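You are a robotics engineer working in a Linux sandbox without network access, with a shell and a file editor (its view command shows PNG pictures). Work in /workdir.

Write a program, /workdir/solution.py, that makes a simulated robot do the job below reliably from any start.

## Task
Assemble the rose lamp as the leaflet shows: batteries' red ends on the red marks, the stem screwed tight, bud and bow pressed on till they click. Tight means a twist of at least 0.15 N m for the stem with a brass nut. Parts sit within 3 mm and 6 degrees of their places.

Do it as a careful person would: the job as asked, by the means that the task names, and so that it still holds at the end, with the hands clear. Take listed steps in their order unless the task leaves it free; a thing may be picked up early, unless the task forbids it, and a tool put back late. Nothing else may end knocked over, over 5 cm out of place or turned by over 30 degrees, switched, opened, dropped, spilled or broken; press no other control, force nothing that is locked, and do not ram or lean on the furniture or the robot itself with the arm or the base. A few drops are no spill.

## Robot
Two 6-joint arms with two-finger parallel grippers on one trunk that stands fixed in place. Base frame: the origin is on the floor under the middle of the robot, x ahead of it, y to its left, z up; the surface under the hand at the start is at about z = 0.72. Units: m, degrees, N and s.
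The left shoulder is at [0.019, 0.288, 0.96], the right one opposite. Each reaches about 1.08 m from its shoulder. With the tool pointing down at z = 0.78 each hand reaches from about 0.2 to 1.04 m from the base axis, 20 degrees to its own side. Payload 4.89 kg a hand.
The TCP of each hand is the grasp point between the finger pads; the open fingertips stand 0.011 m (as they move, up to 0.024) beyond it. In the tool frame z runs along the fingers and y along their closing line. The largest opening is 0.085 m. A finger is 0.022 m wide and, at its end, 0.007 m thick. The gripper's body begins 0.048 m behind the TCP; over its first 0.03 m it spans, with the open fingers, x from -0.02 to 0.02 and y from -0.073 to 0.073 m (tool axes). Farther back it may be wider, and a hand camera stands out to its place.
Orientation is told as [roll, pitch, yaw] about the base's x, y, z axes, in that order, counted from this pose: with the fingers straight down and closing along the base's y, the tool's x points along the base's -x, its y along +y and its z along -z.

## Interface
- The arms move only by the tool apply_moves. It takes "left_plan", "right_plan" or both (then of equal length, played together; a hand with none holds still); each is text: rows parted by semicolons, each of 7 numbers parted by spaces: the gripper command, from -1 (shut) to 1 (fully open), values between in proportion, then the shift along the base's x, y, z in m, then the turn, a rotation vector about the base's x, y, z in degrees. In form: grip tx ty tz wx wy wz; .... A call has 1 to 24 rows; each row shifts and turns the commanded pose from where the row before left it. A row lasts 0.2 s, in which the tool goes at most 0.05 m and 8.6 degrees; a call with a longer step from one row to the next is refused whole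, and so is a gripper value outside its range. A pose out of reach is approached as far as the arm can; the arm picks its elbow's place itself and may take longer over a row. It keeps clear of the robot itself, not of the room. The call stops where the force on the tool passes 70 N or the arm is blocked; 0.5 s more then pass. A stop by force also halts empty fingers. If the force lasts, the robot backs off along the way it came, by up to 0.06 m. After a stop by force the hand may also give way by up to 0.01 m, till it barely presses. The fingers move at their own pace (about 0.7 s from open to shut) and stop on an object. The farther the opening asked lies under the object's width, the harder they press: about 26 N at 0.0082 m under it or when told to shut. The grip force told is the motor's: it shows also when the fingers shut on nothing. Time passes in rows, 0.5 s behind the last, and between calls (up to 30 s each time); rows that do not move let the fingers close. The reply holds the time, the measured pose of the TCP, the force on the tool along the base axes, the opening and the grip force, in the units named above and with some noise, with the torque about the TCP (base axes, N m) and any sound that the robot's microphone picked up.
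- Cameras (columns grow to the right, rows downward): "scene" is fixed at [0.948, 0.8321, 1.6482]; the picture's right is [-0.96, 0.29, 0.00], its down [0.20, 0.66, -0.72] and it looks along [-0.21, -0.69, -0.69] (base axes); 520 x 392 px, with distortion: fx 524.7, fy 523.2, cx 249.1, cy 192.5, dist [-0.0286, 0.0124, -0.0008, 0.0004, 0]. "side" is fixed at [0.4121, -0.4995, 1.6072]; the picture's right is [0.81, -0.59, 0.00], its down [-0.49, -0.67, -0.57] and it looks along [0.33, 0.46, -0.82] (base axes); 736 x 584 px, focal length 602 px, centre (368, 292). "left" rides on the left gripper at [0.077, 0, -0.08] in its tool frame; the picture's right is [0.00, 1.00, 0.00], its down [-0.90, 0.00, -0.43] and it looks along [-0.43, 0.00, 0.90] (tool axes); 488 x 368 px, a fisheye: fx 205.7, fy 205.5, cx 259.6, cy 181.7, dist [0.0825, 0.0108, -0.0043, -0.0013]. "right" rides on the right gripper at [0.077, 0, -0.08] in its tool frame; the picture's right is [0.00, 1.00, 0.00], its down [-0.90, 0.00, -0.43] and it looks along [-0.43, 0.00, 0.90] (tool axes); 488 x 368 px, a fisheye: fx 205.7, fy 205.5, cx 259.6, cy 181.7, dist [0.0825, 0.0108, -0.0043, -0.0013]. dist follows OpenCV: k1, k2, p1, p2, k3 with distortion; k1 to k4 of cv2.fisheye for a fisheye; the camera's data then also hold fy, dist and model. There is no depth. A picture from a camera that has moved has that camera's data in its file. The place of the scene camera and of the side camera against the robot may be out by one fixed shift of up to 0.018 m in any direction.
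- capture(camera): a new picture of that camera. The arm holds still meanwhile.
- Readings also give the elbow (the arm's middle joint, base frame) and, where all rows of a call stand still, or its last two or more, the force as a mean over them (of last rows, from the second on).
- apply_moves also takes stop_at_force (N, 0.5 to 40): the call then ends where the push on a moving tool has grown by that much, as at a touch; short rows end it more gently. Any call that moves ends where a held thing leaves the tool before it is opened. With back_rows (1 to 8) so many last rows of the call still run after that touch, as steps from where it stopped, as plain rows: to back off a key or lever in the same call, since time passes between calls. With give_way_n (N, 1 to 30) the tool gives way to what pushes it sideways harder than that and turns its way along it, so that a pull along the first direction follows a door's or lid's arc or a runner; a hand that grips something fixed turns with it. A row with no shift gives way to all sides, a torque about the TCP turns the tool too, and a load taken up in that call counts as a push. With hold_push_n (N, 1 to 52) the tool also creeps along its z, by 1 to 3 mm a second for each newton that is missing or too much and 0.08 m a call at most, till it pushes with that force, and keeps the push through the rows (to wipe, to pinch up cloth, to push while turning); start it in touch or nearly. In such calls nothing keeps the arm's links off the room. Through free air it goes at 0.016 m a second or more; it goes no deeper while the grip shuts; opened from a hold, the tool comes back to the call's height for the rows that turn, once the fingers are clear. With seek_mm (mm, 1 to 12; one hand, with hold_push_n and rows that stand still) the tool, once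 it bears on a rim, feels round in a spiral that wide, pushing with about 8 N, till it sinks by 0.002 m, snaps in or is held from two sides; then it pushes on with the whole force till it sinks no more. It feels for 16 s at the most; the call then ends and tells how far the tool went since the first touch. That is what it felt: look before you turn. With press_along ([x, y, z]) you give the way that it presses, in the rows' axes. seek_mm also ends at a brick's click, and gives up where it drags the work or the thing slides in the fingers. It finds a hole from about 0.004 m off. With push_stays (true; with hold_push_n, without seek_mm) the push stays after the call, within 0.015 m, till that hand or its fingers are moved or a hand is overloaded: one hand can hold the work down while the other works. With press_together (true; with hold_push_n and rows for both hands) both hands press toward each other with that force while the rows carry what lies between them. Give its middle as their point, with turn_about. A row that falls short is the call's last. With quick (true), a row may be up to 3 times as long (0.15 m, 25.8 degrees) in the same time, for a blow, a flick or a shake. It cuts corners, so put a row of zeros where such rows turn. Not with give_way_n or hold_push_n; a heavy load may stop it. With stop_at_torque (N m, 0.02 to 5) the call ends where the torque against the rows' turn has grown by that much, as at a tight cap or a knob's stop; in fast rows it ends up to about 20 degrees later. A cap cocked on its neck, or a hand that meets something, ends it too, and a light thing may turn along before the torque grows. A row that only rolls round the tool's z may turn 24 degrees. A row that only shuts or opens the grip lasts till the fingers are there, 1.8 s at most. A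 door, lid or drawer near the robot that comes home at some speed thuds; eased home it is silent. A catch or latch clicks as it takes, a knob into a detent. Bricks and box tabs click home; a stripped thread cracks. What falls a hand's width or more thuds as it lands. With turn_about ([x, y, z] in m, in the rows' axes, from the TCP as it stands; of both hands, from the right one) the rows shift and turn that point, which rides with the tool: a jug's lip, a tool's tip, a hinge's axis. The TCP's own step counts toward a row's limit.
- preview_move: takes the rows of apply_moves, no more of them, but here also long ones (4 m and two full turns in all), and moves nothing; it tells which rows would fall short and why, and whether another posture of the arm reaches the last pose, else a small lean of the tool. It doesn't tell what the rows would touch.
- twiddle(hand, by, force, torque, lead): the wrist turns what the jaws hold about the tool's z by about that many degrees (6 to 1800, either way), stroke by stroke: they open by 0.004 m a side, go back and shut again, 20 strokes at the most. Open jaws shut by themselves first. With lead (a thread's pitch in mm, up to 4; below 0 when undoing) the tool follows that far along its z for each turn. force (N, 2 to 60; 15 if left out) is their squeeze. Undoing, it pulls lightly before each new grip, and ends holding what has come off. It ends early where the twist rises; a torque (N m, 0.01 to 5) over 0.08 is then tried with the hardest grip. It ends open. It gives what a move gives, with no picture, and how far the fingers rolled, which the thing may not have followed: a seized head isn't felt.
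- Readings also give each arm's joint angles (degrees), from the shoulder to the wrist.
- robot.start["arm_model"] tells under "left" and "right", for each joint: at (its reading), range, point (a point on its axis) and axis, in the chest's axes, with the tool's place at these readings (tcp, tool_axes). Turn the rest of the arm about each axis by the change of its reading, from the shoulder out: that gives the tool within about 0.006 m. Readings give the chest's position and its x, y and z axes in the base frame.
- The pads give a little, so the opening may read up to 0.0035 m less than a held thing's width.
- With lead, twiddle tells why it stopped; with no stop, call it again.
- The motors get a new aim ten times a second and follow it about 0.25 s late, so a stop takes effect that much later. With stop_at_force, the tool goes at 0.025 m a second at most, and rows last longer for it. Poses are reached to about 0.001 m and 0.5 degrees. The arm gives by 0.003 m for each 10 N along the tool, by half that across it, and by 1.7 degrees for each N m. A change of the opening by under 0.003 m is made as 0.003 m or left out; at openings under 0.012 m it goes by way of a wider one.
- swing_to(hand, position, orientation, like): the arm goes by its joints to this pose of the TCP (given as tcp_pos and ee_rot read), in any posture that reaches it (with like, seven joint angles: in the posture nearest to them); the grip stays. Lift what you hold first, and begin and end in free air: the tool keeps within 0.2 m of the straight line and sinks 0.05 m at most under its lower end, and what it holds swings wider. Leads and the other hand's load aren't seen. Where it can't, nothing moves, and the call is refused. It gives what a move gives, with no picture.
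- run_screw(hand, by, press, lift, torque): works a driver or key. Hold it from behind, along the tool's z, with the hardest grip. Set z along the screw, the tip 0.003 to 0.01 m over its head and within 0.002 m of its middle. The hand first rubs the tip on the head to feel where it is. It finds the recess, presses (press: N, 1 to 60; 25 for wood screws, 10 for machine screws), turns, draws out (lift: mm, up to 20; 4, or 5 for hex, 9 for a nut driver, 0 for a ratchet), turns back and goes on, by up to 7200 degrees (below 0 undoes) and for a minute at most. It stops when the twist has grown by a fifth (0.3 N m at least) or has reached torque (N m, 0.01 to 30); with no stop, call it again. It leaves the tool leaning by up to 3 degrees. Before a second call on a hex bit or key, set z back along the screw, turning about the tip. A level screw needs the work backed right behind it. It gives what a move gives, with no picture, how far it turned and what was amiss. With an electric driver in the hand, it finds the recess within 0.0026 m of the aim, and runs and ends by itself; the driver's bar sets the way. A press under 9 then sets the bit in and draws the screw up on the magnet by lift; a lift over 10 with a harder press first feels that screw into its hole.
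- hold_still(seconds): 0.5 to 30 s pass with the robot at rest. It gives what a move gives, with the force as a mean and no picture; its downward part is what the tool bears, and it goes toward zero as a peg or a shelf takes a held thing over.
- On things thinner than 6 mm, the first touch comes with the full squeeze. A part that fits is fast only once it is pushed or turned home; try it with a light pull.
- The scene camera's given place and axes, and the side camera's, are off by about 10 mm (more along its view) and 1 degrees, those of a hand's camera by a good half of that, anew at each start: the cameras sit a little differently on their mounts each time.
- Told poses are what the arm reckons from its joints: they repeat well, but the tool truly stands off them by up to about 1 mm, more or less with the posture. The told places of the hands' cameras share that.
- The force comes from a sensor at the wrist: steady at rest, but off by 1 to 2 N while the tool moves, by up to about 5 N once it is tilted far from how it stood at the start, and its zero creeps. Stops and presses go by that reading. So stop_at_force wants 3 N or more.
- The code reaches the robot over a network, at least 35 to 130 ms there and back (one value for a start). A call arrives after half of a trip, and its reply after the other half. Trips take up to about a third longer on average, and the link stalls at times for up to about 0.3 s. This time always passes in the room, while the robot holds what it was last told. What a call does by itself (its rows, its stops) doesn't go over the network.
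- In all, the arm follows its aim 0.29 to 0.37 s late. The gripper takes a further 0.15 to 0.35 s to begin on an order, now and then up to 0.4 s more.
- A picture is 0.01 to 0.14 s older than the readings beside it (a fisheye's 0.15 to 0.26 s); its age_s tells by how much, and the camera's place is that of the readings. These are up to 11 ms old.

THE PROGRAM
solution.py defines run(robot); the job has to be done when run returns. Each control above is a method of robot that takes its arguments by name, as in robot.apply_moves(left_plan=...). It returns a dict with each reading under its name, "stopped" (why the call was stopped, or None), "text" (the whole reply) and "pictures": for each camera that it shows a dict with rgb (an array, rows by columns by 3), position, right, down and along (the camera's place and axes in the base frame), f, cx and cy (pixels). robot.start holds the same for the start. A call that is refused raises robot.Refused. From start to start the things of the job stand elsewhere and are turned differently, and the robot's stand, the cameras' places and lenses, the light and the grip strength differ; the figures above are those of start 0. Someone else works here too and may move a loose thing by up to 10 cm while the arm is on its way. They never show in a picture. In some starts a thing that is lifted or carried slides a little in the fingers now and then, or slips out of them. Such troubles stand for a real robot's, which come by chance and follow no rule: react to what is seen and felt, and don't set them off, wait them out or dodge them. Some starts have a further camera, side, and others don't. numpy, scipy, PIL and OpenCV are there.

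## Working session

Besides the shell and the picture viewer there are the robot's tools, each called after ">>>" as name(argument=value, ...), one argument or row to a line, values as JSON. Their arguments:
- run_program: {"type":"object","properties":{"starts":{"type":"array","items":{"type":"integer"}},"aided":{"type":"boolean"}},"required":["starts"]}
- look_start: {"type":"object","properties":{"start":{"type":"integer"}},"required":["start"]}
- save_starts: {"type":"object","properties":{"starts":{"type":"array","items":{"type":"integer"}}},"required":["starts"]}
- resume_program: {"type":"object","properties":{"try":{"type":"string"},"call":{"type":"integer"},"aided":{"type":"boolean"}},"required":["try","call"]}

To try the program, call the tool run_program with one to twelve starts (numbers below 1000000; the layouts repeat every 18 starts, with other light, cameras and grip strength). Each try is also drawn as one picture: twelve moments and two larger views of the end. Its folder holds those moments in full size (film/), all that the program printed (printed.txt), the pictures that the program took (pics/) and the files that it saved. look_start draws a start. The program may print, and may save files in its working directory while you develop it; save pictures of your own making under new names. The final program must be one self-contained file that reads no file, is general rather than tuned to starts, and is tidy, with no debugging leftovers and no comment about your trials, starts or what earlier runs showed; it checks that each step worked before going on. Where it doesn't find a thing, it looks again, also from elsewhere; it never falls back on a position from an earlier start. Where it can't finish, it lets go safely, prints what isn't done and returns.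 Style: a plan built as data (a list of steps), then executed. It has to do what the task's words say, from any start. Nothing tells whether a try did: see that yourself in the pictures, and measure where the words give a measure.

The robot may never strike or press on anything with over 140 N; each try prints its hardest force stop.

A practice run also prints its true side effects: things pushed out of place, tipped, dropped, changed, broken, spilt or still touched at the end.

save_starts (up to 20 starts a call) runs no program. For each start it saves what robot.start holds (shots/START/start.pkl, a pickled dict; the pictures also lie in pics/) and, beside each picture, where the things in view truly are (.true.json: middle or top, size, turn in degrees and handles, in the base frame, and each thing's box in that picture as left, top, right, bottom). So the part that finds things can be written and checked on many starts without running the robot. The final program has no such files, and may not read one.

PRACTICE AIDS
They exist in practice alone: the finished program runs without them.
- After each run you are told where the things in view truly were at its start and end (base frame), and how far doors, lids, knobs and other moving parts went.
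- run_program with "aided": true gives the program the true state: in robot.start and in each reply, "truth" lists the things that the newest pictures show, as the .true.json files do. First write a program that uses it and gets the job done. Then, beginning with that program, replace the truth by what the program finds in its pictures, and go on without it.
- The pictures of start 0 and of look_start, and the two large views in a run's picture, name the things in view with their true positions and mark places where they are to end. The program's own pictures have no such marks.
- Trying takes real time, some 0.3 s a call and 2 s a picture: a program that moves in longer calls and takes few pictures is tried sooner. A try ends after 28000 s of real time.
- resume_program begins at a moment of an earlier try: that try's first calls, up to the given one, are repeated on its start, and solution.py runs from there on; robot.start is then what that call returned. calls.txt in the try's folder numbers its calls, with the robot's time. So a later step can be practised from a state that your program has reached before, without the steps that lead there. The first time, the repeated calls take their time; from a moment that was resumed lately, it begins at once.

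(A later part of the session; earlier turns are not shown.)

```bash
cd /workdir && wc -l src/* && cat mk py tl && cat src/00* src/10* src/15* src/20* src/25* 2>/dev/null
```

```text
  164 src/10_geometry.py
   49 src/15_hand.py
  168 src/20_vision.py
  112 src/25_parts.py
   93 src/30_fit.py
   93 src/35_find.py
  191 src/40_table.py
  120 src/50_arm.py
  275 src/60_shop.py
  257 src/70_steps.py
 1522 total
#!/bin/bash
cd /workdir; cat src/*.py > solution.py; [ "$1" = final ] || cat dev/trace.py $@ >> solution.py; python -m py_compile solution.py
#!/bin/bash
PYTHONPATH=$PYTHONPATH:/workdir/dev:/workdir exec python "$@"
#!/bin/bash
# tl RUN from-pattern [to-pattern]
sed -n "/$2/,/${3:-ZZZZ}/p" runs/$1/trace.txt | cut -c1-${W:-150} | grep -v "${X:-held\|==}" | sed 's/true tilt//; s/yaw [-0-9./]* //; s/  */ /g'
"""Assembles the rose lamp.

Both hand cameras survey the table. Every part is then found by fitting its shape to the
pictures, stood up within reach of the right hand if need be, set on the lamp, pressed
home and gauged by touch. The order of work is the list PLAN at the end of this file.

Lengths are in metres (millimetres where a name or a comment says so), angles in degrees.
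A pose is a 4 x 4 matrix; a part's own frame lies in the middle of its foot, z up.
"""
import itertools
import re
from contextlib import suppress
from dataclasses import dataclass
from functools import cached_property

import cv2
import numpy as np
from scipy.optimize import least_squares
from scipy.spatial.transform import Rotation

MM = 0.001
TABLE = 0.72
UP = np.array([0.0, 0.0, 1.0])
DOWN = np.diag([-1.0, 1.0, -1.0])
FULL_OPENING = 0.085


class Setback(Exception):
    """An attempt failed and may be made again."""


# ---------------------------------------------------------------- geometry

def unit(vectors):
    return vectors / (np.linalg.norm(vectors, axis=-1, keepdims=True) + 1e-12)


def turn(vector):
    return Rotation.from_rotvec(np.array(vector, float), degrees=True).as_matrix()


def turn_between(first, second):
    return Rotation.from_matrix(second[:3, :3] @ first[:3, :3].T).as_rotvec(degrees=True)


def frame(place=(0, 0, 0), axes=np.eye(3)):
    pose = np.eye(4)
    pose[:3, :3], pose[:3, 3] = axes, place
    return pose


def spun(angle):
    return frame(axes=turn(UP * angle))


def pitched(angle):
    return frame(axes=turn([0, angle, 0]))


def shifted(pose, shift):
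    return frame(shift) @ pose


def moved(poses, points):
    """The points, carried along by one pose or by each of many."""
    return points @ np.swapaxes(poses[..., :3, :3], -1, -2) + poses[..., None, :3, 3]


def tilt(pose):
    return np.degrees(np.arccos(np.clip(pose[..., 2, 2], -1, 1)))


def bearing(vector):
    return np.degrees(np.arctan2(vector[1], vector[0]))


def levelled(pose):
    """The pose with its z turned straight up or straight down, whichever is nearer."""
    axis, angle = unit(np.cross(pose[:3, 2], UP)), (tilt(pose) + 90) % 180 - 90
    return frame(pose[:3, 3], turn(axis * angle) @ pose[:3, :3])


def gap(first, second):
    return np.linalg.norm(first[:3, 3] - second[:3, 3])


def level_gap(first, second):
    return np.linalg.norm(first[:2, 3] - second[:2, 3])


def ring(radius, count):
    angles = np.linspace(0, 2 * np.pi, count, endpoint=False)
    return radius * np.c_[np.cos(angles), np.sin(angles), np.zeros(count)]


def lattice(xs, ys, zs):
    return np.stack(np.meshgrid(xs, ys, zs, indexing="ij"), -1).reshape(-1, 3).astype(float)


def spiral(step, rounds):
    """Level offsets, from the middle outward."""
    return np.vstack([ring(step * i, max(6 * i, 1)) for i in range(rounds + 1)])


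SPINS = np.array([spun(angle) for angle in range(0, 360, 15)])


# ---------------------------------------------------------------- the robot's build

SHOULDER = np.array([0.06, -0.42, 0.96])
MIRROR = {"right": np.array([1.0, 1.0, 1.0]), "left": np.array([1.0, -1.0, 1.0])}
LONGEST_SPAN = 0.806
CAMERA, CAMERA_AXIS = np.array([0.077, 0, -0.08]), np.array([-0.43, 0, 0.9])


def tip_reach(opening):
    """How far the fingertips stand beyond the TCP."""
    return np.sqrt(0.0575 ** 2 - (opening / 2 - 0.0055) ** 2) - 0.033


class Posture:
    """Where an arm's wrist joints and forearm are, for many tool poses at once."""

    def __init__(self, side, poses):
        mirror = MIRROR[side]
        x, z, tcp = (poses[..., :3, i] * mirror for i in (0, 2, 3))
        wrist = tcp - 0.242 * z
        dx, dy = np.moveaxis(wrist - SHOULDER, -1, 0)[:2]
        pan = np.arctan2(dy, dx) - np.arcsin(0.134 / np.maximum(np.hypot(dx, dy), 0.135))
        across = np.stack([-np.sin(pan), np.cos(pan), 0 * pan], -1)
        back = unit(np.cross(across, z))
        bend = wrist + 0.1 * back
        forearm = bend - 0.134 * across
        self.span = np.linalg.norm(forearm - SHOULDER, axis=-1)
        self.inward = unit((SHOULDER - forearm) * [1, 1, 0]) * mirror
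        roll = np.arctan2((np.cross(back, x) * z).sum(-1), (back * x).sum(-1))
        self.roll = np.degrees(roll) * mirror[1]
        self.reachable = ((self.span > 0.25) & (self.span < LONGEST_SPAN + 0.004)
                          & (abs(self.roll) < 166) & (abs((z * across).sum(-1)) < 0.9))
        joints = [wrist, bend, (bend + forearm) / 2, forearm - 0.02 * across]
        joints += [forearm + share * (SHOULDER - forearm) for share in (0.1, 0.2, 0.3, 0.4)]
        self.joints = np.stack(joints, -2) * mirror


def within_reach(side, pose):
    """The pose, drawn toward the shoulder as far as it must be."""
    for _ in range(3):
        posture = Posture(side, pose)
        pose = shifted(pose, posture.inward * max(posture.span - LONGEST_SPAN, 0))
    return pose


def sweep(side, start, goal):
    """Poses from start to goal that keep the wrist's last joint inside its range."""
    first, last = Posture(side, np.array([start, goal])).roll
    lean = np.cross(start[:3, 2], goal[:3, 2])
    lean = unit(lean) * np.degrees(np.arctan2(np.linalg.norm(lean), start[:3, 2] @ goal[:3, 2]))
    count = int(max(gap(start, goal) / 0.03, (abs(last - first) + np.linalg.norm(lean)) / 7)) + 1
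    poses = []
    for share in np.arange(1, count) / count:
        place = start[:3, 3] + share * (goal[:3, 3] - start[:3, 3])
        pose = within_reach(side, frame(place, turn(lean * share) @ start[:3, :3]))
        poses.append(pose @ spun(first + share * (last - first) - Posture(side, pose).roll))
    return poses + [goal]


def hand_pieces(opening):
    """The gripper as convex blocks in the tool frame, each given by its eight corners."""
    y, tip = opening / 2 / MM, tip_reach(opening) / MM
    finger = [((-11, 11), (y, y + 7.5), tip), ((-11, 11), (y, y + 7.5), tip - 7),
              ((-11, 11), (y, y + 13), tip - 9), ((-11, 11), (y, y + 13), tip - 38),
              ((-15, 15), (y, y + 33), tip - 47), ((-20, 20), (7, 72), -68),
              ((-20, 20), (0, 72), -95)]
    body = [((-14, 14), (-20, 20), -48), ((-22, 22), (-38, 38), -80),
            ((-56, 22), (-38, 38), -82), ((-56, 38), (-38, 38), -98),
            ((-40, 40), (-40, 40), -200)]
    camera = [((63, 98), (-14, 14), -82), ((35, 98), (-14, 14), -118)]
    fingers, rest = ([np.vstack([lattice(*low), lattice(*high)]) * MM
                      for cuts in limbs for low, high in zip(cuts, cuts[1:])]
                     for limbs in ([finger], [body, camera]))
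    return fingers + [block * [1, -1, 1] for block in fingers] + rest


def dotted(block, spacing):
    """Points all over the faces of a block."""
    points = block.reshape(2, 2, 2, 3)
    for _ in range(3):
        count = int(np.linalg.norm(points[:, :, 1] - points[:, :, 0], axis=-1).max() / spacing) + 2
        points = np.linspace(points[:, :, 0], points[:, :, 1], count)
    inner = np.pad(np.ones(np.array(points.shape[:3]) - 2, bool), 1)
    return points[~inner]


def hand_points(opening):
    """Points on the fingers' ends, and on the rest of the hand."""
    ends, rest = [], []
    for block in hand_pieces(opening):
        slim = block[:, 0].max() < 0.012
        (ends if slim else rest).append(dotted(block, 0.005 if slim else 0.016))
    return np.vstack(ends), np.vstack(rest)


def dip(pitch):
    """By how many mm a pitched fingertip's corner lies below its middle."""
    return 11 * abs(np.sin(np.radians(pitch)))


def pinch(opening, height, pitch=0, bite=11):
    """A tool pose in a part's frame. The fingertips stand at the height and reach past the
    part's axis by the bite. All in mm."""
    aside = np.copysign(1, pitch) * (11 * abs(np.cos(np.radians(pitch))) - bite)
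    return (shifted(pitched(pitch), np.array([aside, 0, height]) * MM)
            @ frame(UP * tip_reach(opening * MM), DOWN))


# ---------------------------------------------------------------- pictures

# Each row bounds a colour from one side. It weighs red over green, green over blue and
# brightness (logarithms, counted from the table's own colour) and adds a constant.
COLOURS = {
    "green": [(-4, 1, 0, -1.1), (-8, 0, 0, -1.6), (0, 5, 0, 1)],
    "red": [(2.5, 0, 0, -1.3), (2, 5, 0, 1.2)],
    "pink": [(2, -2.5, 0, -1.2), (4.2, 5, 0, 2.3)],
    "purple": [(-2.5, -3, 0, -1.3), (0, -4, 0, -1.7)],
    "gold": [(-3, 3, 0, -0.7), (8, 0, 0, 1.9)],
    "cream": [(-12, 0, 2, -1), (0, 8, 0, 1.8), (8, 0, 0, 2.1), (0, -8, 0, 0.7)],
    "white": [(-4, -5, 0, -1.2), (0, 0, 3, 1.8), (0, 6, 0, 2.8), (-8, 0, 0, 0)],
    "glare": [(0, 0, 8, -2.6), (-15, 0, 0, -1.4), (8, 0, 0, 2.4)],
    "dark": [(0.6, -0.6, -2, -0.9)],
    "brown": [(1.5, -4, -2, -0.9)],
    "wood": [(12, 0, 0, 0.8), (-8, 0, 0, 1.7), (0, 8, 0, 1.2), (0, -8, 0, 1.5), (0, 0, 3, 2.1)],
    "table": [(20, 0, 0, 1), (-25, 4, 0, 1), (0, 10, 0, 1.1), (0, -10, 0, 1.5), (0, 0, 3, 1.8)],
}


def pick(image, pixels):
    """The image's values at pixels given as rows by columns by 2."""
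    return cv2.remap(image, pixels.astype(np.float32), None, cv2.INTER_LINEAR)


class View:
    """A picture from a hand's camera."""

    def __init__(self, picture, tool, opening, correction):
        self.picture, self.tool, self.opening = picture, tool, opening
        axes = Rotation.from_matrix(np.c_[picture["right"], picture["down"], picture["along"]])
        self.pose = frame(picture["position"], axes.as_matrix()) @ correction
        self.rgb = picture["rgb"]
        self.centre = np.array([picture["cx"], picture["cy"]]) - 0.5
        self.focal = np.array([picture["f"], picture["fy"]])
        self.lens = np.r_[np.array(picture["dist"])[::-1], 1]
        self.likenesses = {}
        self.clear = np.zeros(self.rgb.shape[:2], np.float32)
        cv2.circle(self.clear[3:-3, 3:-3], self.centre.astype(int), int(1.18 * picture["f"]), 1, -1)
        self.hide(hand_pieces(opening)[:-4], tool)

    def corrected(self, correction):
        return View(self.picture, self.tool, self.opening, correction)

    def local(self, points):
        return (points - self.pose[:3, 3]) @ self.pose[:3, :3]

    def pixels(self, local):
        off_axis = np.hypot(local[..., :1], local[..., 1:2]) + 1e-12
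        angle = np.minimum(np.arctan2(off_axis, local[..., 2:]), 1.5)
        spread = angle * np.polyval(self.lens, angle ** 2) / off_axis
        return self.centre + self.focal * local[..., :2] * spread

    def project(self, points):
        return self.pixels(self.local(points))

    def rays(self, pixels):
        """Directions of pixels in the camera's own frame."""
        flat = (pixels - self.centre) / self.focal
        angles = np.linspace(0, 1.5, 300)
        angle = np.interp(np.hypot(*flat.T), angles * np.polyval(self.lens, angles ** 2), angles)
        return np.c_[unit(flat) * np.sin(angle)[:, None], np.cos(angle)]

    def hide(self, blocks, pose):
        for block in blocks:
            corners = self.project(moved(pose, block)).astype(np.int32)
            hull = cv2.convexHull(corners)
            cv2.fillConvexPoly(self.clear, hull, 0)
            cv2.polylines(self.clear, [hull], True, 0, 6)

    @cached_property
    def tones(self):
        logs = np.log(self.rgb + np.float32(6))
        tones = np.dstack([-np.diff(logs), logs[..., 1]])
        lit = cv2.blur(tones, (3, 3))[::3, ::3][self.rgb[::3, ::3, 0] > 64]
        wood = np.array([0.2, 0.32, 5.0])
        for radius in (0.15, 0.1, 0.05, 0.04):
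            near = lit[np.hypot(*(lit - wood)[:, :2].T) < radius]
            wood = np.median(near, axis=0) if len(near) > 50 else wood
        return np.dstack([tones - wood, np.ones(logs.shape[:2])]).astype(np.float32)

    def like(self, colour):
        """How much each pixel has this colour (or one of several), from 0 to 1."""
        if colour not in self.likenesses:
            margins = [(self.tones @ np.float32(COLOURS[name]).T).min(-1)
                       for name in colour.split(" or ")]
            self.likenesses[colour] = np.clip(0.5 + np.max(margins, axis=0), 0, 1)
        return self.likenesses[colour]

    def edges(self, inner, pixels, normals, reach):
        """How far along each normal the map `inner` steps down, and whether it does."""
        steps = np.arange(-reach - 1.5, reach + 1.51, 0.25)
        lines = pixels[:, None] + steps[:, None] * normals[:, None]
        level, rgb, steps = pick(inner, lines), np.float32(pick(self.rgb, lines)), steps[6:-6]
        fall = np.clip(level[:, :-12] - level[:, 12:] - 0.2, 0, 0.4)
        strength = fall * np.linalg.norm(rgb[:, 9:-3] - rgb[:, 3:-9], axis=-1)
        best = steps[np.argmax(strength / (1 + (steps / reach) ** 2), axis=1)]
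        weights = strength ** 2 * (abs(steps - best[:, None]) < 1.6) + 1e-9
        found = (weights.max(1) > 10) & (abs(best) < reach - 0.4)
        return weights @ steps / weights.sum(1), found


def nudge(values):
    """The pose that three shifts (mm) and three turns stand for."""
    return frame(values[:3] * MM, turn(values[3:6]))


def crossing(view, points, tangents):
    """Pixels of points on a line, and the line's normals in the picture."""
    pixels = view.project(points)
    return pixels, unit(view.project(points + 1e-4 * unit(tangents)) - pixels)[:, ::-1] * [1, -1]


def shared_features(views):
    """For spots that show in two pictures: the pictures' numbers and the two rays."""
    sift = cv2.SIFT_create(contrastThreshold=0.02, enable_precise_upscale=True)
    rays, looks, pairs = [], [], []
    for view in views:
        mask = cv2.erode(view.clear, np.ones((31, 31))).astype(np.uint8)
        spots, look = sift.detectAndCompute(view.rgb, mask)
        small = [spot.size < 9 for spot in spots]
        rays.append(view.rays(cv2.KeyPoint_convert(spots))[small])
        looks.append(look[small])
    for i, j in itertools.combinations(range(len(views)), 2):
        for best, second in cv2.BFMatcher().knnMatch(looks[i], looks[j], 2):
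            if best.distance < 0.72 * second.distance and gap(views[i].pose, views[j].pose) > 0.03:
                pairs.append((i, j, rays[i][best.queryIdx], rays[j][best.trainIdx]))
    return [np.array(column) for column in zip(*pairs)]


def pad_edges(view, correction, reach):
    """Points on the finger pads' outline (camera frame), where they show, and the normals."""
    y, tip = view.opening / 2 / MM, tip_reach(view.opening) / MM
    lines = np.array([[(-11, y, tip - 33), (-11, y, tip - 6)], [(-6, y, tip), (6, y, tip)],
                      [(9.2, y + 2, tip - 1.8), (9.2, y + 5.5, tip - 1.8)]]) * MM
    lines = moved(view.tool, np.vstack([lines, lines[:, ::-1] * [1, -1, 1]]))
    points = np.linspace(lines[:, 0], lines[:, 1], 8).reshape(-1, 3)
    pixels, normals = crossing(view.corrected(correction), points, np.tile(lines[:, 1] - lines[:, 0], (8, 1)))
    offsets, found = view.edges(view.like("dark"), pixels, normals, reach)
    return view.local(points)[found], (pixels + offsets[:, None] * normals)[found], normals[found]


def calibrate(views):
    """How the camera truly sits on its mount, from the room's parallax and the finger pads."""
    first, second, rays, other_rays = shared_features(views)
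    told = np.array([view.pose for view in views])

    def parallax_errors(values):
        poses = told @ nudge(values)
        one = np.einsum("nij,nj->ni", poses[first, :3, :3], rays)
        other = np.einsum("nij,nj->ni", poses[second, :3, :3], other_rays)
        planes = np.cross(poses[second, :3, 3] - poses[first, :3, 3], [one, other])
        return views[0].focal[0] * (planes[0] * other).sum(1) / np.sqrt((planes ** 2).sum((0, 2)))

    def errors(values, kept, pads):
        local, pixels, normals = pads
        misses = views[0].pixels(moved(np.linalg.inv(nudge(values)), local)) - pixels
        swelling = values[6] * normals[:, 0] ** 2 + 0.2
        return np.r_[parallax_errors(values)[kept], (misses * normals).sum(1) + swelling]

    values = np.zeros(7)
    for reach in (24, 10, 5, 3, 3):
        pads = zip(*(pad_edges(view, nudge(values), reach) for view in views if view.opening > 0.08))
        given = abs(parallax_errors(values)) < reach / 2, [np.vstack(column) for column in pads]
        values = least_squares(errors, values, args=given, loss="cauchy", f_scale=reach / 12).x
    return nudge(values)


# ---------------------------------------------------------------- the kit

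def lathe(*profile, lobes=0):
    """A round body from (radius, height) or (radius, height, depth of its lobes), in mm."""
    circle = ring(1, 60 if max(cut[0] for cut in profile) > 20 else 32)
    wave = np.cos(lobes * np.arctan2(circle[:, 1:2], circle[:, :1]))
    return np.vstack([circle * (r + sum(depth) * wave) + UP * z for r, z, *depth in profile]) * MM


def blade(angle, twist, *ribs, lift=0):
    """A leaf or loop from ribs (distance from the axis, half width, height), in mm."""
    points = [(x, side * y, lift + z + side * y * twist) for x, y, z in ribs for side in (1, -1)]
    return moved(spun(angle), np.array(points) * MM)


def cell(start, end):
    return lathe((6.8, start), (6.8, end))[:, [2, 0, 1]] + UP * 7 * MM


def wall(inner, outer, height):
    """A ring-shaped wall as convex blocks, in mm."""
    arc = lathe((inner, 0), (outer, height)).reshape(2, 60, 3)[:, :6].reshape(-1, 3)
    return [moved(spun(angle), arc) for angle in range(0, 360, 30)]


@dataclass
class Grip:
    width: float            # mm between the fingers
    tips: tuple             # mm from the part's foot up to the fingertips, the best first
    aslant: tuple           # the same for a hand that comes from the side
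    step: float = 15        # turn between the directions in which the fingers may close
    length: float = 0       # mm between the fingers if they must take it by its ends
    bites: tuple = (11, 7, 4.5)     # mm by which the fingers may reach past its middle


@dataclass(eq=False)
class Part:
    name: str
    pieces: list            # the convex pieces that show in pictures: (colour, points)
    grip: Grip = None
    period: float = 0       # its shape repeats after this turn; 0 for a round part
    rests: tuple = (0,)     # tilts at which it can lie on a table
    blocks: list = None     # the convex pieces that are in a hand's way, if they are others

    def __post_init__(self):
        self.blocks = self.blocks or [points for _, points in self.pieces]
        self.points = np.vstack(self.blocks)
        self.height = self.points[:, 2].max()

    def middle(self, pose):
        return moved(pose, UP * self.height / 2)[0]

    def focus(self, pose):
        """The point to aim a camera at."""
        return moved(pose, np.vstack([points for _, points in self.pieces])).mean(0)

    def levels(self, pose):
        return moved(pose, self.points)[:, 2]

    def turned(self, pose, axes):
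        """The pose with other axes and the same middle."""
        return frame(self.middle(pose) - axes[:, 2] * self.height / 2, axes)

    def grounded(self, pose):
        return shifted(pose, UP * (TABLE - self.levels(pose).min()))

    def rest_poses(self):
        for lean in self.rests:
            for heading in np.arange(0, 360 if lean % 180 else self.period or 1, 15):
                for spin in (90, 270) if lean % 180 and self.period == 360 else (0,):
                    pose = spun(heading) @ pitched(lean) @ spun(spin)
                    yield shifted(self.grounded(pose), UP * 3 * MM)


BAY = 28.5                  # mm from the base's axis to the middle of a battery
LEAF = (7, 5.7, 13.8), (14, 11.3, 18.3), (22, 10.4, 22.5), (32, 8.3, 23.6), (40.7, 0.5, 25.6)
SEPAL = (10, 4.2, 13.4), (15, 4.9, 13.6), (20, 4.9, 11.3), (23.9, 0.5, 7.8)
LOOP = (8, 5.1, 2), (24.1, 5.1, 13.8), (21.2, 5.1, 17.9)
CELL = [("white", cell(-24.4, 10.5)), ("red", cell(10.5, 23.6))]
NUT, ROD = lathe((12.7, 0), (12.7, 13)), lathe((3.5, 13), (3.5, 77.6))
KNOB, PEG = lathe((10.7, 160.5), (10.7, 179)), lathe((6, 179), (6, 186))
RED_PETALS = lathe((8, 0), (20.8, 10), (25.8, 20, 0.6), (27.8, 34.6, -1), lobes=5)
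PINK_PETALS = lathe((7, 0), (13.4, 10), (16.5, 22, -0.5), (17.5, 38.3, 0.9), lobes=4)
BULB = lathe((5.3, 0), (8.1, 9), (8.6, 18), (8.7, 34), (7.6, 40), (3.7, 43.6))

BASE = Part("base", [("brown or white", lathe((62.4, 0), (62, 27), (61.6, 33)))],
            blocks=[lathe((50, 0), (50, 7)), lathe((5, 0), (3, 50)),
                    *wall(50, 60, 23), *wall(56, 62, 33)])
BATTERIES = [Part(name, CELL, Grip(14.1, (3.5,), (2,), 180, 49.5, (11, 4, -4, -13)), 360)
             for name in ("first battery", "second battery")]
COVER = Part("cover", [("green", lathe((54, 0), (54, 4))), ("green", lathe((14, 4), (14, 18)))],
             Grip(28, (6, 9), (6,)))
STEM = Part("stem", [("gold", NUT), ("green", ROD)], Grip(6.7, (24, 34), (19, 31, 43)), 0, (98, 0),
            [NUT, ROD, lathe((1.7, 78), (1.7, 85))])
SLEEVE = Part("leaf sleeve", [("green", lathe((7.1, 0), (7.1, 34))),
                              ("green", blade(0, -0.32, *LEAF)),
                              ("green", blade(180, -0.32, *LEAF, lift=5.8))],
              Grip(14.1, (10, 18), (21,), 180), 360, (0, 90, 180))
CALYX = Part("calyx", [("green", lathe((7, 0), (12.4, 14)))]
             + [("green", blade(72 * i, -0.29, *SEPAL)) for i in range(5)],
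             Grip(45.6, (2.5, 4.5), (1.5,), 36), 72, (0, 180))
RED_CUP = Part("red cup", [("red", RED_PETALS)], Grip(54.4, (12, 20), (11,)), 72, (0, 45, 180))
PINK_CUP = Part("pink cup", [("pink", PINK_PETALS)], Grip(35, (27,), (15,)), 90, (0, 80, 180))
BUD = Part("bud", [("cream or glare", BULB)], Grip(17.9, (29.5,), (10, 19, 3), 15, 43.6), 0, (90, 0))
DOME = Part("dome", [("gold or glare", KNOB), ("gold or glare", PEG)], Grip(21.6, (164,), (163,)),
            blocks=[lathe((53.5, 0), (53.5, 159)), KNOB, PEG])
BOW = Part("bow", [("purple", lathe((12, 0), (18, 19), (8, 25)))]
           + [("purple", blade(45 * i, 0, *LOOP)) for i in range(8)],
           Grip(46.5, (3, 7), (3,)), 45, (0, 40, 150, 180))
KIT = [BASE, COVER, *BATTERIES, STEM, SLEEVE, CALYX, RED_CUP, PINK_CUP, BUD, BOW, DOME]
```

```bash
cd /workdir && cat src/30* src/35* src/40*
```

```text
# ---------------------------------------------------------------- fitting shapes to pictures

def outline(view, pieces, pose):
    """For each convex piece: its colour, its points on the shape's outline, and tangents."""
    hulls, found = [], []
    for _, points in pieces:
        local = view.local(moved(pose, points))
        flat = local[:, :2] / np.maximum(local[:, 2:], 0.01)
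        order = cv2.convexHull(flat.astype(np.float32), returnPoints=False)[:, 0]
        order = np.r_[order, order[0]]
        rays = unit(local[order])
        hulls.append((points[order], rays, unit(np.cross(rays[:-1], rays[1:]))))
    for (colour, _), (corners, rays, own) in zip(pieces, hulls):
        way = np.r_[0, np.cumsum(np.linalg.norm(np.diff(rays, axis=0), axis=1))]
        marks = np.interp(np.arange(0, way[-1], max(0.006, way[-1] / 150)), way, range(len(way)))
        tangents = np.diff(corners, axis=0)[marks.astype(int)]
        points = corners[marks.astype(int)] + (marks % 1)[:, None] * tangents
        local = view.local(moved(pose, points))
        shown = pick(view.clear, view.pixels(local)[None])[0] > 0.5
        for _, _, sides in hulls:
            if sides is not own:
                shown &= (local @ sides.T).min(1) < 1e-5
        if shown.any():
            found.append((colour, points[shown], tangents[shown], corners.mean(0)))
    return found


def traced(view, pieces, pose, reach):
    """The outline's points, their pixels, normals, nearest edges, filling and colours."""
    rows = []
    for colour, points, tangents, middle in outline(view, pieces, pose):
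        pixels, normals = crossing(view, moved(pose, points), tangents @ pose[:3, :3].T)
        deepest = points + np.clip(middle - points, -0.008, 0.008)
        inside = view.project(moved(pose, np.linspace(points, deepest, 5)[1:-1]))
        rows.append((points, pixels, normals, *view.edges(view.like(colour), pixels, normals, reach),
                     pick(view.like(colour), inside).mean(0), [colour] * len(points)))
    return [np.concatenate(column) for column in zip(*rows)]


def agreement(views, pieces, pose):
    """How well the pictures bear the pose out, from 0 to 1. Each colour must have its part in it."""
    traces = [trace[3:] for view in views if (trace := traced(view, pieces, pose, 3))]
    if not traces:
        return 0.0
    offsets, found, filled, colours = map(np.concatenate, zip(*traces))
    shares = found * np.minimum(1.5 * filled, 1) / (1 + offsets ** 2)
    weakest = min(np.r_[shares[colours == colour], 1, 1].mean() for colour in set(colours))
    return min(shares.sum() / (len(shares) + 10), 2 * weakest)


FREE, STANDING, SLIDING = [0, 1, 2, 3, 4, 5], [0, 1, 2, 5], [0, 1, 5]


def fit(views, pieces, pose, freedom, reaches):
    """The pose, moved until the shape's outline lies on the edges in the pictures.

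    The last unknown is by how many pixels blur and glare have swollen the outline.
    """
    middle = np.vstack([points for _, points in pieces]).mean(0)
    for reach in reaches:
        pivot, ways = frame(moved(pose, middle)[0]), np.eye(6)[freedom]
        trials = np.array([pivot @ nudge(0.01 * way) @ np.linalg.inv(pivot) @ pose for way in ways])
        slopes, misses = [np.diag([0.15] * len(ways) + [2])], [np.zeros(len(ways) + 1)]
        for view in views:
            if trace := traced(view, pieces, pose, reach):
                points, pixels, normals, offsets, found = trace[:5]
                slope = ((view.project(moved(trials, points)) - pixels) * normals).sum(-1) / 0.01
                slopes.append(np.c_[slope.T, np.ones(len(points))][found])
                misses.append(offsets[found])
        slopes, misses, step = np.vstack(slopes), np.concatenate(misses), misses[0]
        for scale in reach * np.array([1, 0.4, 0.2, 0.2]):
            weighted = slopes.T / (1 + ((slopes @ step - misses) / scale) ** 2)
            step = np.linalg.solve(weighted @ slopes, weighted @ misses)
        pose = pivot @ nudge(np.clip(step[:-1], -15, 15) @ ways) @ np.linalg.inv(pivot) @ pose
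    return pose


def refine(views, part, pose):
    """The fitted pose; level and on the table unless the pictures clearly say otherwise."""
    pose, upright = fit(views, part.pieces, pose, FREE, (5, 4, 3, 3)), part in (BASE, DOME)
    if part in BATTERIES:
        across = unit(np.cross(UP, pose[:3, 0]))
        pose = part.turned(pose, np.c_[pose[:3, 0], across, np.cross(pose[:3, 0], across)])
    if upright or tilt(pose) < 15:
        level = fit(views, part.pieces, part.turned(pose, levelled(pose)[:3, :3]), STANDING, (3, 3))
        loss = agreement(views, part.pieces, pose) - agreement(views, part.pieces, level)
        pose = level if upright or loss < 0.05 or tilt(pose) < 3.5 else pose
    if part.levels(pose).min() < TABLE + 0.0045 or part is BASE:
        return fit(views, part.pieces, part.grounded(pose), SLIDING, (3, 3))
    # Pale parts seem higher than they lie, because their shaded underside fades into the wood.
    return shifted(pose, -UP * 0.002 * (part in (BUD, *BATTERIES)))


CONVINCING = 0.45
GRID = 0.003
GROUND = lattice(np.arange(0.45, 1.2, GRID), np.arange(-0.66, 0.66, GRID), 0).reshape(250, -1, 3)


def cells(points):
    """Rows and columns of the table's grid under the points."""
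    index = np.rint((points[..., :2] - GROUND[0, 0, :2]) / GRID).astype(np.int32)
    return np.clip(index, 0, np.int32(GROUND.shape[:2]) - 1)


def overhead(views, colour, points):
    """How much a level grid of points has a colour, judged mostly from the steepest views."""
    total, weights = np.zeros((2, *points.shape[:2]), np.float32)
    for view in views:
        pixels, away = view.project(points), view.pose[:3, 3] - points
        weight = pick(view.clear, pixels) * away[..., 2] ** 2 / (away ** 2).sum(-1) ** 3
        total += weight * pick(view.like(colour), pixels)
        weights += weight
    return total / (weights + 1e-3)


def best_views(views, point, count=5):
    seeing = [view for view in views if pick(view.clear, view.project(point)[None, None]) > 0.5]
    return sorted(seeing, key=lambda view: np.linalg.norm(view.pose[:3, 3] - point))[:count]


def likely_places(views, part, ground):
    """The ways in which the part can lie, and for each a map of where its colours match."""
    maps, poses, scores = {}, [], []
    for pose in part.rest_poses():
        poses.append(shifted(pose, -part.middle(pose) * [1, 1, 0]))
        matches = []
        for colour in dict(part.pieces):
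            stamp = np.zeros((49, 49), np.float32)
            blocks = [moved(poses[-1], points) for other, points in part.pieces if other == colour]
            for block in blocks:
                corners = np.rint(block[:, 1::-1] / GRID + 24).astype(np.int32)
                cv2.fillConvexPoly(stamp, cv2.convexHull(corners), 1)
            rim = cv2.dilate(stamp, np.ones((5, 5))) - stamp
            key = colour, round(np.vstack(blocks)[:, 2].mean(), 2)
            if key not in maps:
                maps[key] = overhead(views, colour, ground + UP * key[1])
            matches.append(cv2.filter2D(maps[key], -1, stamp / stamp.sum() - rim / rim.sum()))
        scores.append((np.min(matches, axis=0) + np.mean(matches, axis=0)) / 2)
    return poses, np.array(scores)


def find(views, part, allowed, raised):
    """The part's pose, if the pictures show it on an allowed cell, about so far above the table."""
    left, top, width, height = cv2.boundingRect(np.uint8(allowed))
    window = np.s_[max(top - 24, 0):top + height + 24, max(left - 24, 0):left + width + 24]
    ground, best, found = GROUND[window] + UP * raised, CONVINCING, None
    poses, scores = likely_places(views, part, ground)
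    scores *= allowed[window]
    for _ in range(5):
        if scores.max() < 0.08 or best > 0.6:
            break
        spot = ground[np.unravel_index(scores.argmax(), scores.shape)[1:]]
        near = np.linalg.norm(ground - spot, axis=-1) < 0.02
        chosen, local = best_views(views, spot + part.focus(poses[0])), scores[:, near]
        ranked = np.argsort(-local.max(1))
        for lean in part.rests if len(chosen) > 1 else ():
            guesses = [shifted(poses[i], ground[near][local[i].argmax()])
                       for i in ranked if abs(tilt(poses[i]) - lean) < 1]
            for guess in guesses[:4]:
                pose = refine(chosen, part, fit(chosen, part.pieces, guess, STANDING, (9, 6, 4)))
                score = agreement(chosen, part.pieces, pose) - 0.1 * (tilt(pose) > 120)
                if score > best and allowed[tuple(cells(part.middle(pose)))]:
                    best, found = score, pose
        scores[:, near] = 0
    return found


def marked(view, colour, poses, spot):
    """How much a spot (in mm) on a part has a colour, for each of the part's poses."""
    points = moved(poses, (spiral(1.5, 2) + spot) * MM)
    return pick(view.like(colour), view.project(points)).mean(1)


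def bay_heading(view, base):
    """The base's pose, turned so that x points to the red marks of an empty battery bay."""
    angles = np.arange(-180, 180, 0.5)
    poses = np.array([base @ spun(angle) for angle in angles])
    crosses, squares = (marked(view, "red", poses, spot) for spot in ((30, -9, 8), (18, -BAY, 10)))
    crosses, squares = crosses + np.roll(crosses, 360), squares + np.roll(squares, 360)
    scores = crosses * squares * marked(view, "brown", poses, (-16, -BAY, 16))
    if scores.max() < 0.5:
        raise Setback("no empty bay is in sight")
    best, near = np.argmax(scores - abs(angles) / 600), np.arange(-28, 29)
    return poses[best] @ spun(np.average(near / 2, weights=crosses.take(best + near, mode="wrap")))


# ---------------------------------------------------------------- what stands on the table

def widened(heights, radius):
    size = 2 * round(radius / GRID) + 1
    return cv2.dilate(np.float32(heights), cv2.getStructuringElement(cv2.MORPH_ELLIPSE, (size, size)))


def footprint(points):
    """The grid's cells under the convex hull of the points."""
    mask = np.zeros(GROUND.shape[:2], np.uint8)
    return cv2.fillConvexPoly(mask, cv2.convexHull(cells(points)[:, ::-1]), 1) > 0


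def around(point, radius):
    return np.linalg.norm(GROUND[..., :2] - point[:2], axis=-1) < radius


def patches(mask, least_area):
    """The connected patches of a mask, the largest first."""
    mask = cv2.morphologyEx(np.uint8(mask), cv2.MORPH_OPEN, np.ones((3, 3)))
    labels = cv2.connectedComponents(mask)[1]
    areas = np.bincount(labels.ravel()) * GRID ** 2
    return [labels == i for i in np.argsort(-areas) if i and areas[i] > least_area]


def leaflet_heights(sheet):
    """A leaflet leans back from the front edge of the patch that it hides on the table."""
    depth = GRID * np.cumsum(np.cumsum(sheet, axis=0) > 0, axis=0)
    width = depth[-1] > np.median(depth[-1][sheet.any(0)]) - 0.03
    return np.minimum(2.8 * depth, 0.28) * width


class Table:
    """Where the parts are, and how high everything else stands."""

    def __init__(self):
        self.places, self.lamp = {}, [BASE]
        self.fixtures = np.full(GROUND.shape[:2], TABLE + 0.2)
        self.top = np.zeros(GROUND.shape[:2], bool)

    @property
    def stack(self):
        """The parts on the lamp's axis, from the top down."""
        parts = [part for part, pose in self.places.items() if level_gap(pose, self.places[BASE]) < 0.008]
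        return sorted(parts, key=lambda part: -part.focus(self.places[part])[2])

    @property
    def summit(self):
        """The highest point on the lamp's axis."""
        top = max(part.levels(self.places[part]).max() for part in self.stack)
        return np.array([*self.places[BASE][:2, 3], top])

    def chart(self, views):
        """Maps the bare table top, and the boards, leaflets and other things on it."""
        def seen(colour, height=0.0):
            return overhead(views, colour, GROUND + UP * (TABLE + height))

        if not (bare := patches(seen("table") > 0.5, 0.01)):
            raise Setback("the table is not in sight")
        top = footprint(GROUND[np.any(bare, axis=0)])
        heights = np.zeros(top.shape)
        for board in patches(top & (seen("wood", 0.008) - seen("table", 0.008) > 0.55), 0.0008):
            corners = cv2.boxPoints(cv2.minAreaRect(np.float32(GROUND[board][:, :2])))
            heights[footprint(corners)] = 0.01
        solid = widened(~top, 0.02) + widened(self.part_heights(), 0.012) == 0
        for low, high in itertools.pairwise((0.012, 0.035, 0.065, 0.1, 0.14, 0.185)):
            solid &= seen("wood", low) < 0.4
            heights[cv2.morphologyEx(np.uint8(solid), cv2.MORPH_OPEN, np.ones((3, 3))) > 0] = high
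        paper = np.uint8(top & (seen("white") - seen("green") > 0.5))
        for sheet in patches(cv2.morphologyEx(paper, cv2.MORPH_CLOSE, np.ones((7, 7))), 0.008)[::-1]:
            slope = leaflet_heights(footprint(GROUND[sheet]))
            heights = np.where(widened(footprint(GROUND[sheet]), 0.015) + slope > 0, slope, heights)
            heights[:, ~top.any(0)] = slope.max(1, keepdims=True)
        self.fixtures, self.top = TABLE + heights, top

    def heights(self, without):
        return np.maximum(self.fixtures, self.part_heights(without))

    def part_heights(self, without=()):
        heights = np.zeros(GROUND.shape[:2])
        for part, pose in self.places.items():
            for block in () if part in without else part.blocks:
                points = moved(pose, block)
                np.maximum(heights, points[:, 2].max(), heights, where=footprint(points))
        return heights

    def search(self, views, part, allowed, raised=0.0):
        """Notes where the pictures show the part; tells whether they do."""
        for other, pose in self.places.items():
            if other not in (part, BASE, DOME):
                allowed = allowed & ~around(other.middle(pose), 0.012)
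        pose = find(views, part, allowed, raised)
        if pose is None:
            return False
        below = np.median(self.heights([part])[footprint(moved(pose, part.points))])
        if below == TABLE and part.levels(pose).min() < TABLE + 0.011:
            seeing = best_views(views, part.focus(pose))
            pose = fit(seeing, part.pieces, part.grounded(pose), SLIDING, (4, 3, 3))
        self.note(part, pose)
        return True

    def recheck(self, views, point):
        """Looks again for loose parts near the point that are no longer where they were."""
        for part, pose in list(self.places.items()):
            seeing = best_views(views, part.focus(pose))
            if (part not in self.lamp and level_gap(pose, frame(point)) < 0.2
                    and len(seeing) > 1 and agreement(seeing, part.pieces, pose) < 0.2):
                self.search(views, part, around(pose[:3, 3], 0.15))

    def track(self, view):
        """Follows the lamp by the uppermost landmark that shows well; tells whether one does."""
        for part in self.stack:
            known = self.places[part]
            if part in (BOW, DOME, COVER, BASE):
                pose = fit([view], part.pieces, known, SLIDING, (8, 5, 3, 3))
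                if agreement([view], part.pieces, pose) > 0.4:
                    self.note(BASE, shifted(self.places[BASE], (pose - known)[:3, 3]))
                    return True
            view.hide([points for _, points in part.pieces], known)
        return False

    def note(self, part, pose):
        """Records a part's place. All that is on the base goes along with it."""
        if part is BASE and BASE in self.places:
            base = self.places[BASE]
            for other, place in self.places.items():
                if level_gap(place, base) < 0.045:
                    self.places[other] = shifted(place, (pose - base)[:3, 3])
        self.places[part] = pose

    def free_spots(self, part, start, shoulder):
        """Places to set the part down within easy reach of a shoulder, the best first."""
        heights = self.heights([part])
        free, airy, inland = (GRID * cv2.distanceTransform(np.uint8(mask), cv2.DIST_L2, 5) for mask in
                              (self.top & (heights == TABLE), heights < TABLE + 0.09, self.top))
        costs = (np.linalg.norm((GROUND - start)[..., :2], axis=-1) - 10 * np.minimum(free, 0.055)
                 - 3 * np.minimum(airy, 0.14) - 4 * np.minimum(inland, 0.1))
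        costs[(free < part.points[:, 0].max() + 0.006) | ~around(shoulder, 0.86)] = np.inf
        spots = []
        while len(spots) < 16 and np.isfinite(costs.min()):
            spots.append(GROUND[np.unravel_index(costs.argmin(), costs.shape)])
            costs[around(spots[-1], 0.04)] = np.inf
        if not spots:
            raise Setback(f"the table has no free spot for the {part.name}")
        return spots


class Clearance:
    """Judges tool poses against what stands on the table."""

    def __init__(self, table, without=()):
        self.maps = {0: table.heights(without)}

    def headroom(self, points, margin):
        if margin not in self.maps:
            self.maps[margin] = widened(self.maps[0], margin)
        below = self.maps[margin][tuple(np.moveaxis(cells(points), -1, 0))]
        return (points[..., 2] - below).min(-1)

    def usable(self, side, poses):
        posture = Posture(side, poses)
        return posture.reachable & (self.headroom(posture.joints, 0.066) > 0.066)

    def airy(self, arm, poses):
        """Whether the arm may pass briskly through each pose with what it holds."""
        points = np.vstack([*hand_points(arm.opening), *([arm.load.points] if arm.load else [])])
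        airy = self.usable(arm.side, poses)
        points = moved(poses[airy], points)
        airy[airy] = (self.headroom(points, 0.018) > 0.012) & (points[..., 2].min(1) > TABLE + 0.055)
        return airy

    def costs(self, side, poses, opening, rise):
        """How tight each pose is for a hand that comes down from `rise` above; inf if too tight."""
        usable = self.usable(side, poses) & Posture(side, shifted(poses, UP * rise)).reachable
        costs = np.where(usable, 0.3 * (Posture(side, poses).roll / 180) ** 2, np.inf)
        fingers, body = (moved(poses[usable], points) for points in hand_points(opening))
        for margin, price in (0.015, 0.2), (0.006, 0.4), (0.003, 2.5), (0, 8):
            depth = np.maximum(0.001 - self.headroom(fingers, margin),
                               0.006 - self.headroom(body, 2 * margin + 0.006))
            costs[usable] += price * np.clip(depth / 0.003, 0, 1)
        blocked = ((depth > 0.012) | (self.headroom(body, 0.003) < 0.002)
                   | (fingers[..., 2].min(1) < TABLE))
        costs[usable] += np.where(blocked, np.inf, 0)
        return costs

    def easiest(self, arm, poses, extra, opening, rise):
        """The least costly pose, or None."""
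        costs = self.costs(arm.side, poses, opening, rise) + arm.effort(poses) + extra
        return poses[costs.argmin()] if np.isfinite(costs).any() else None
```

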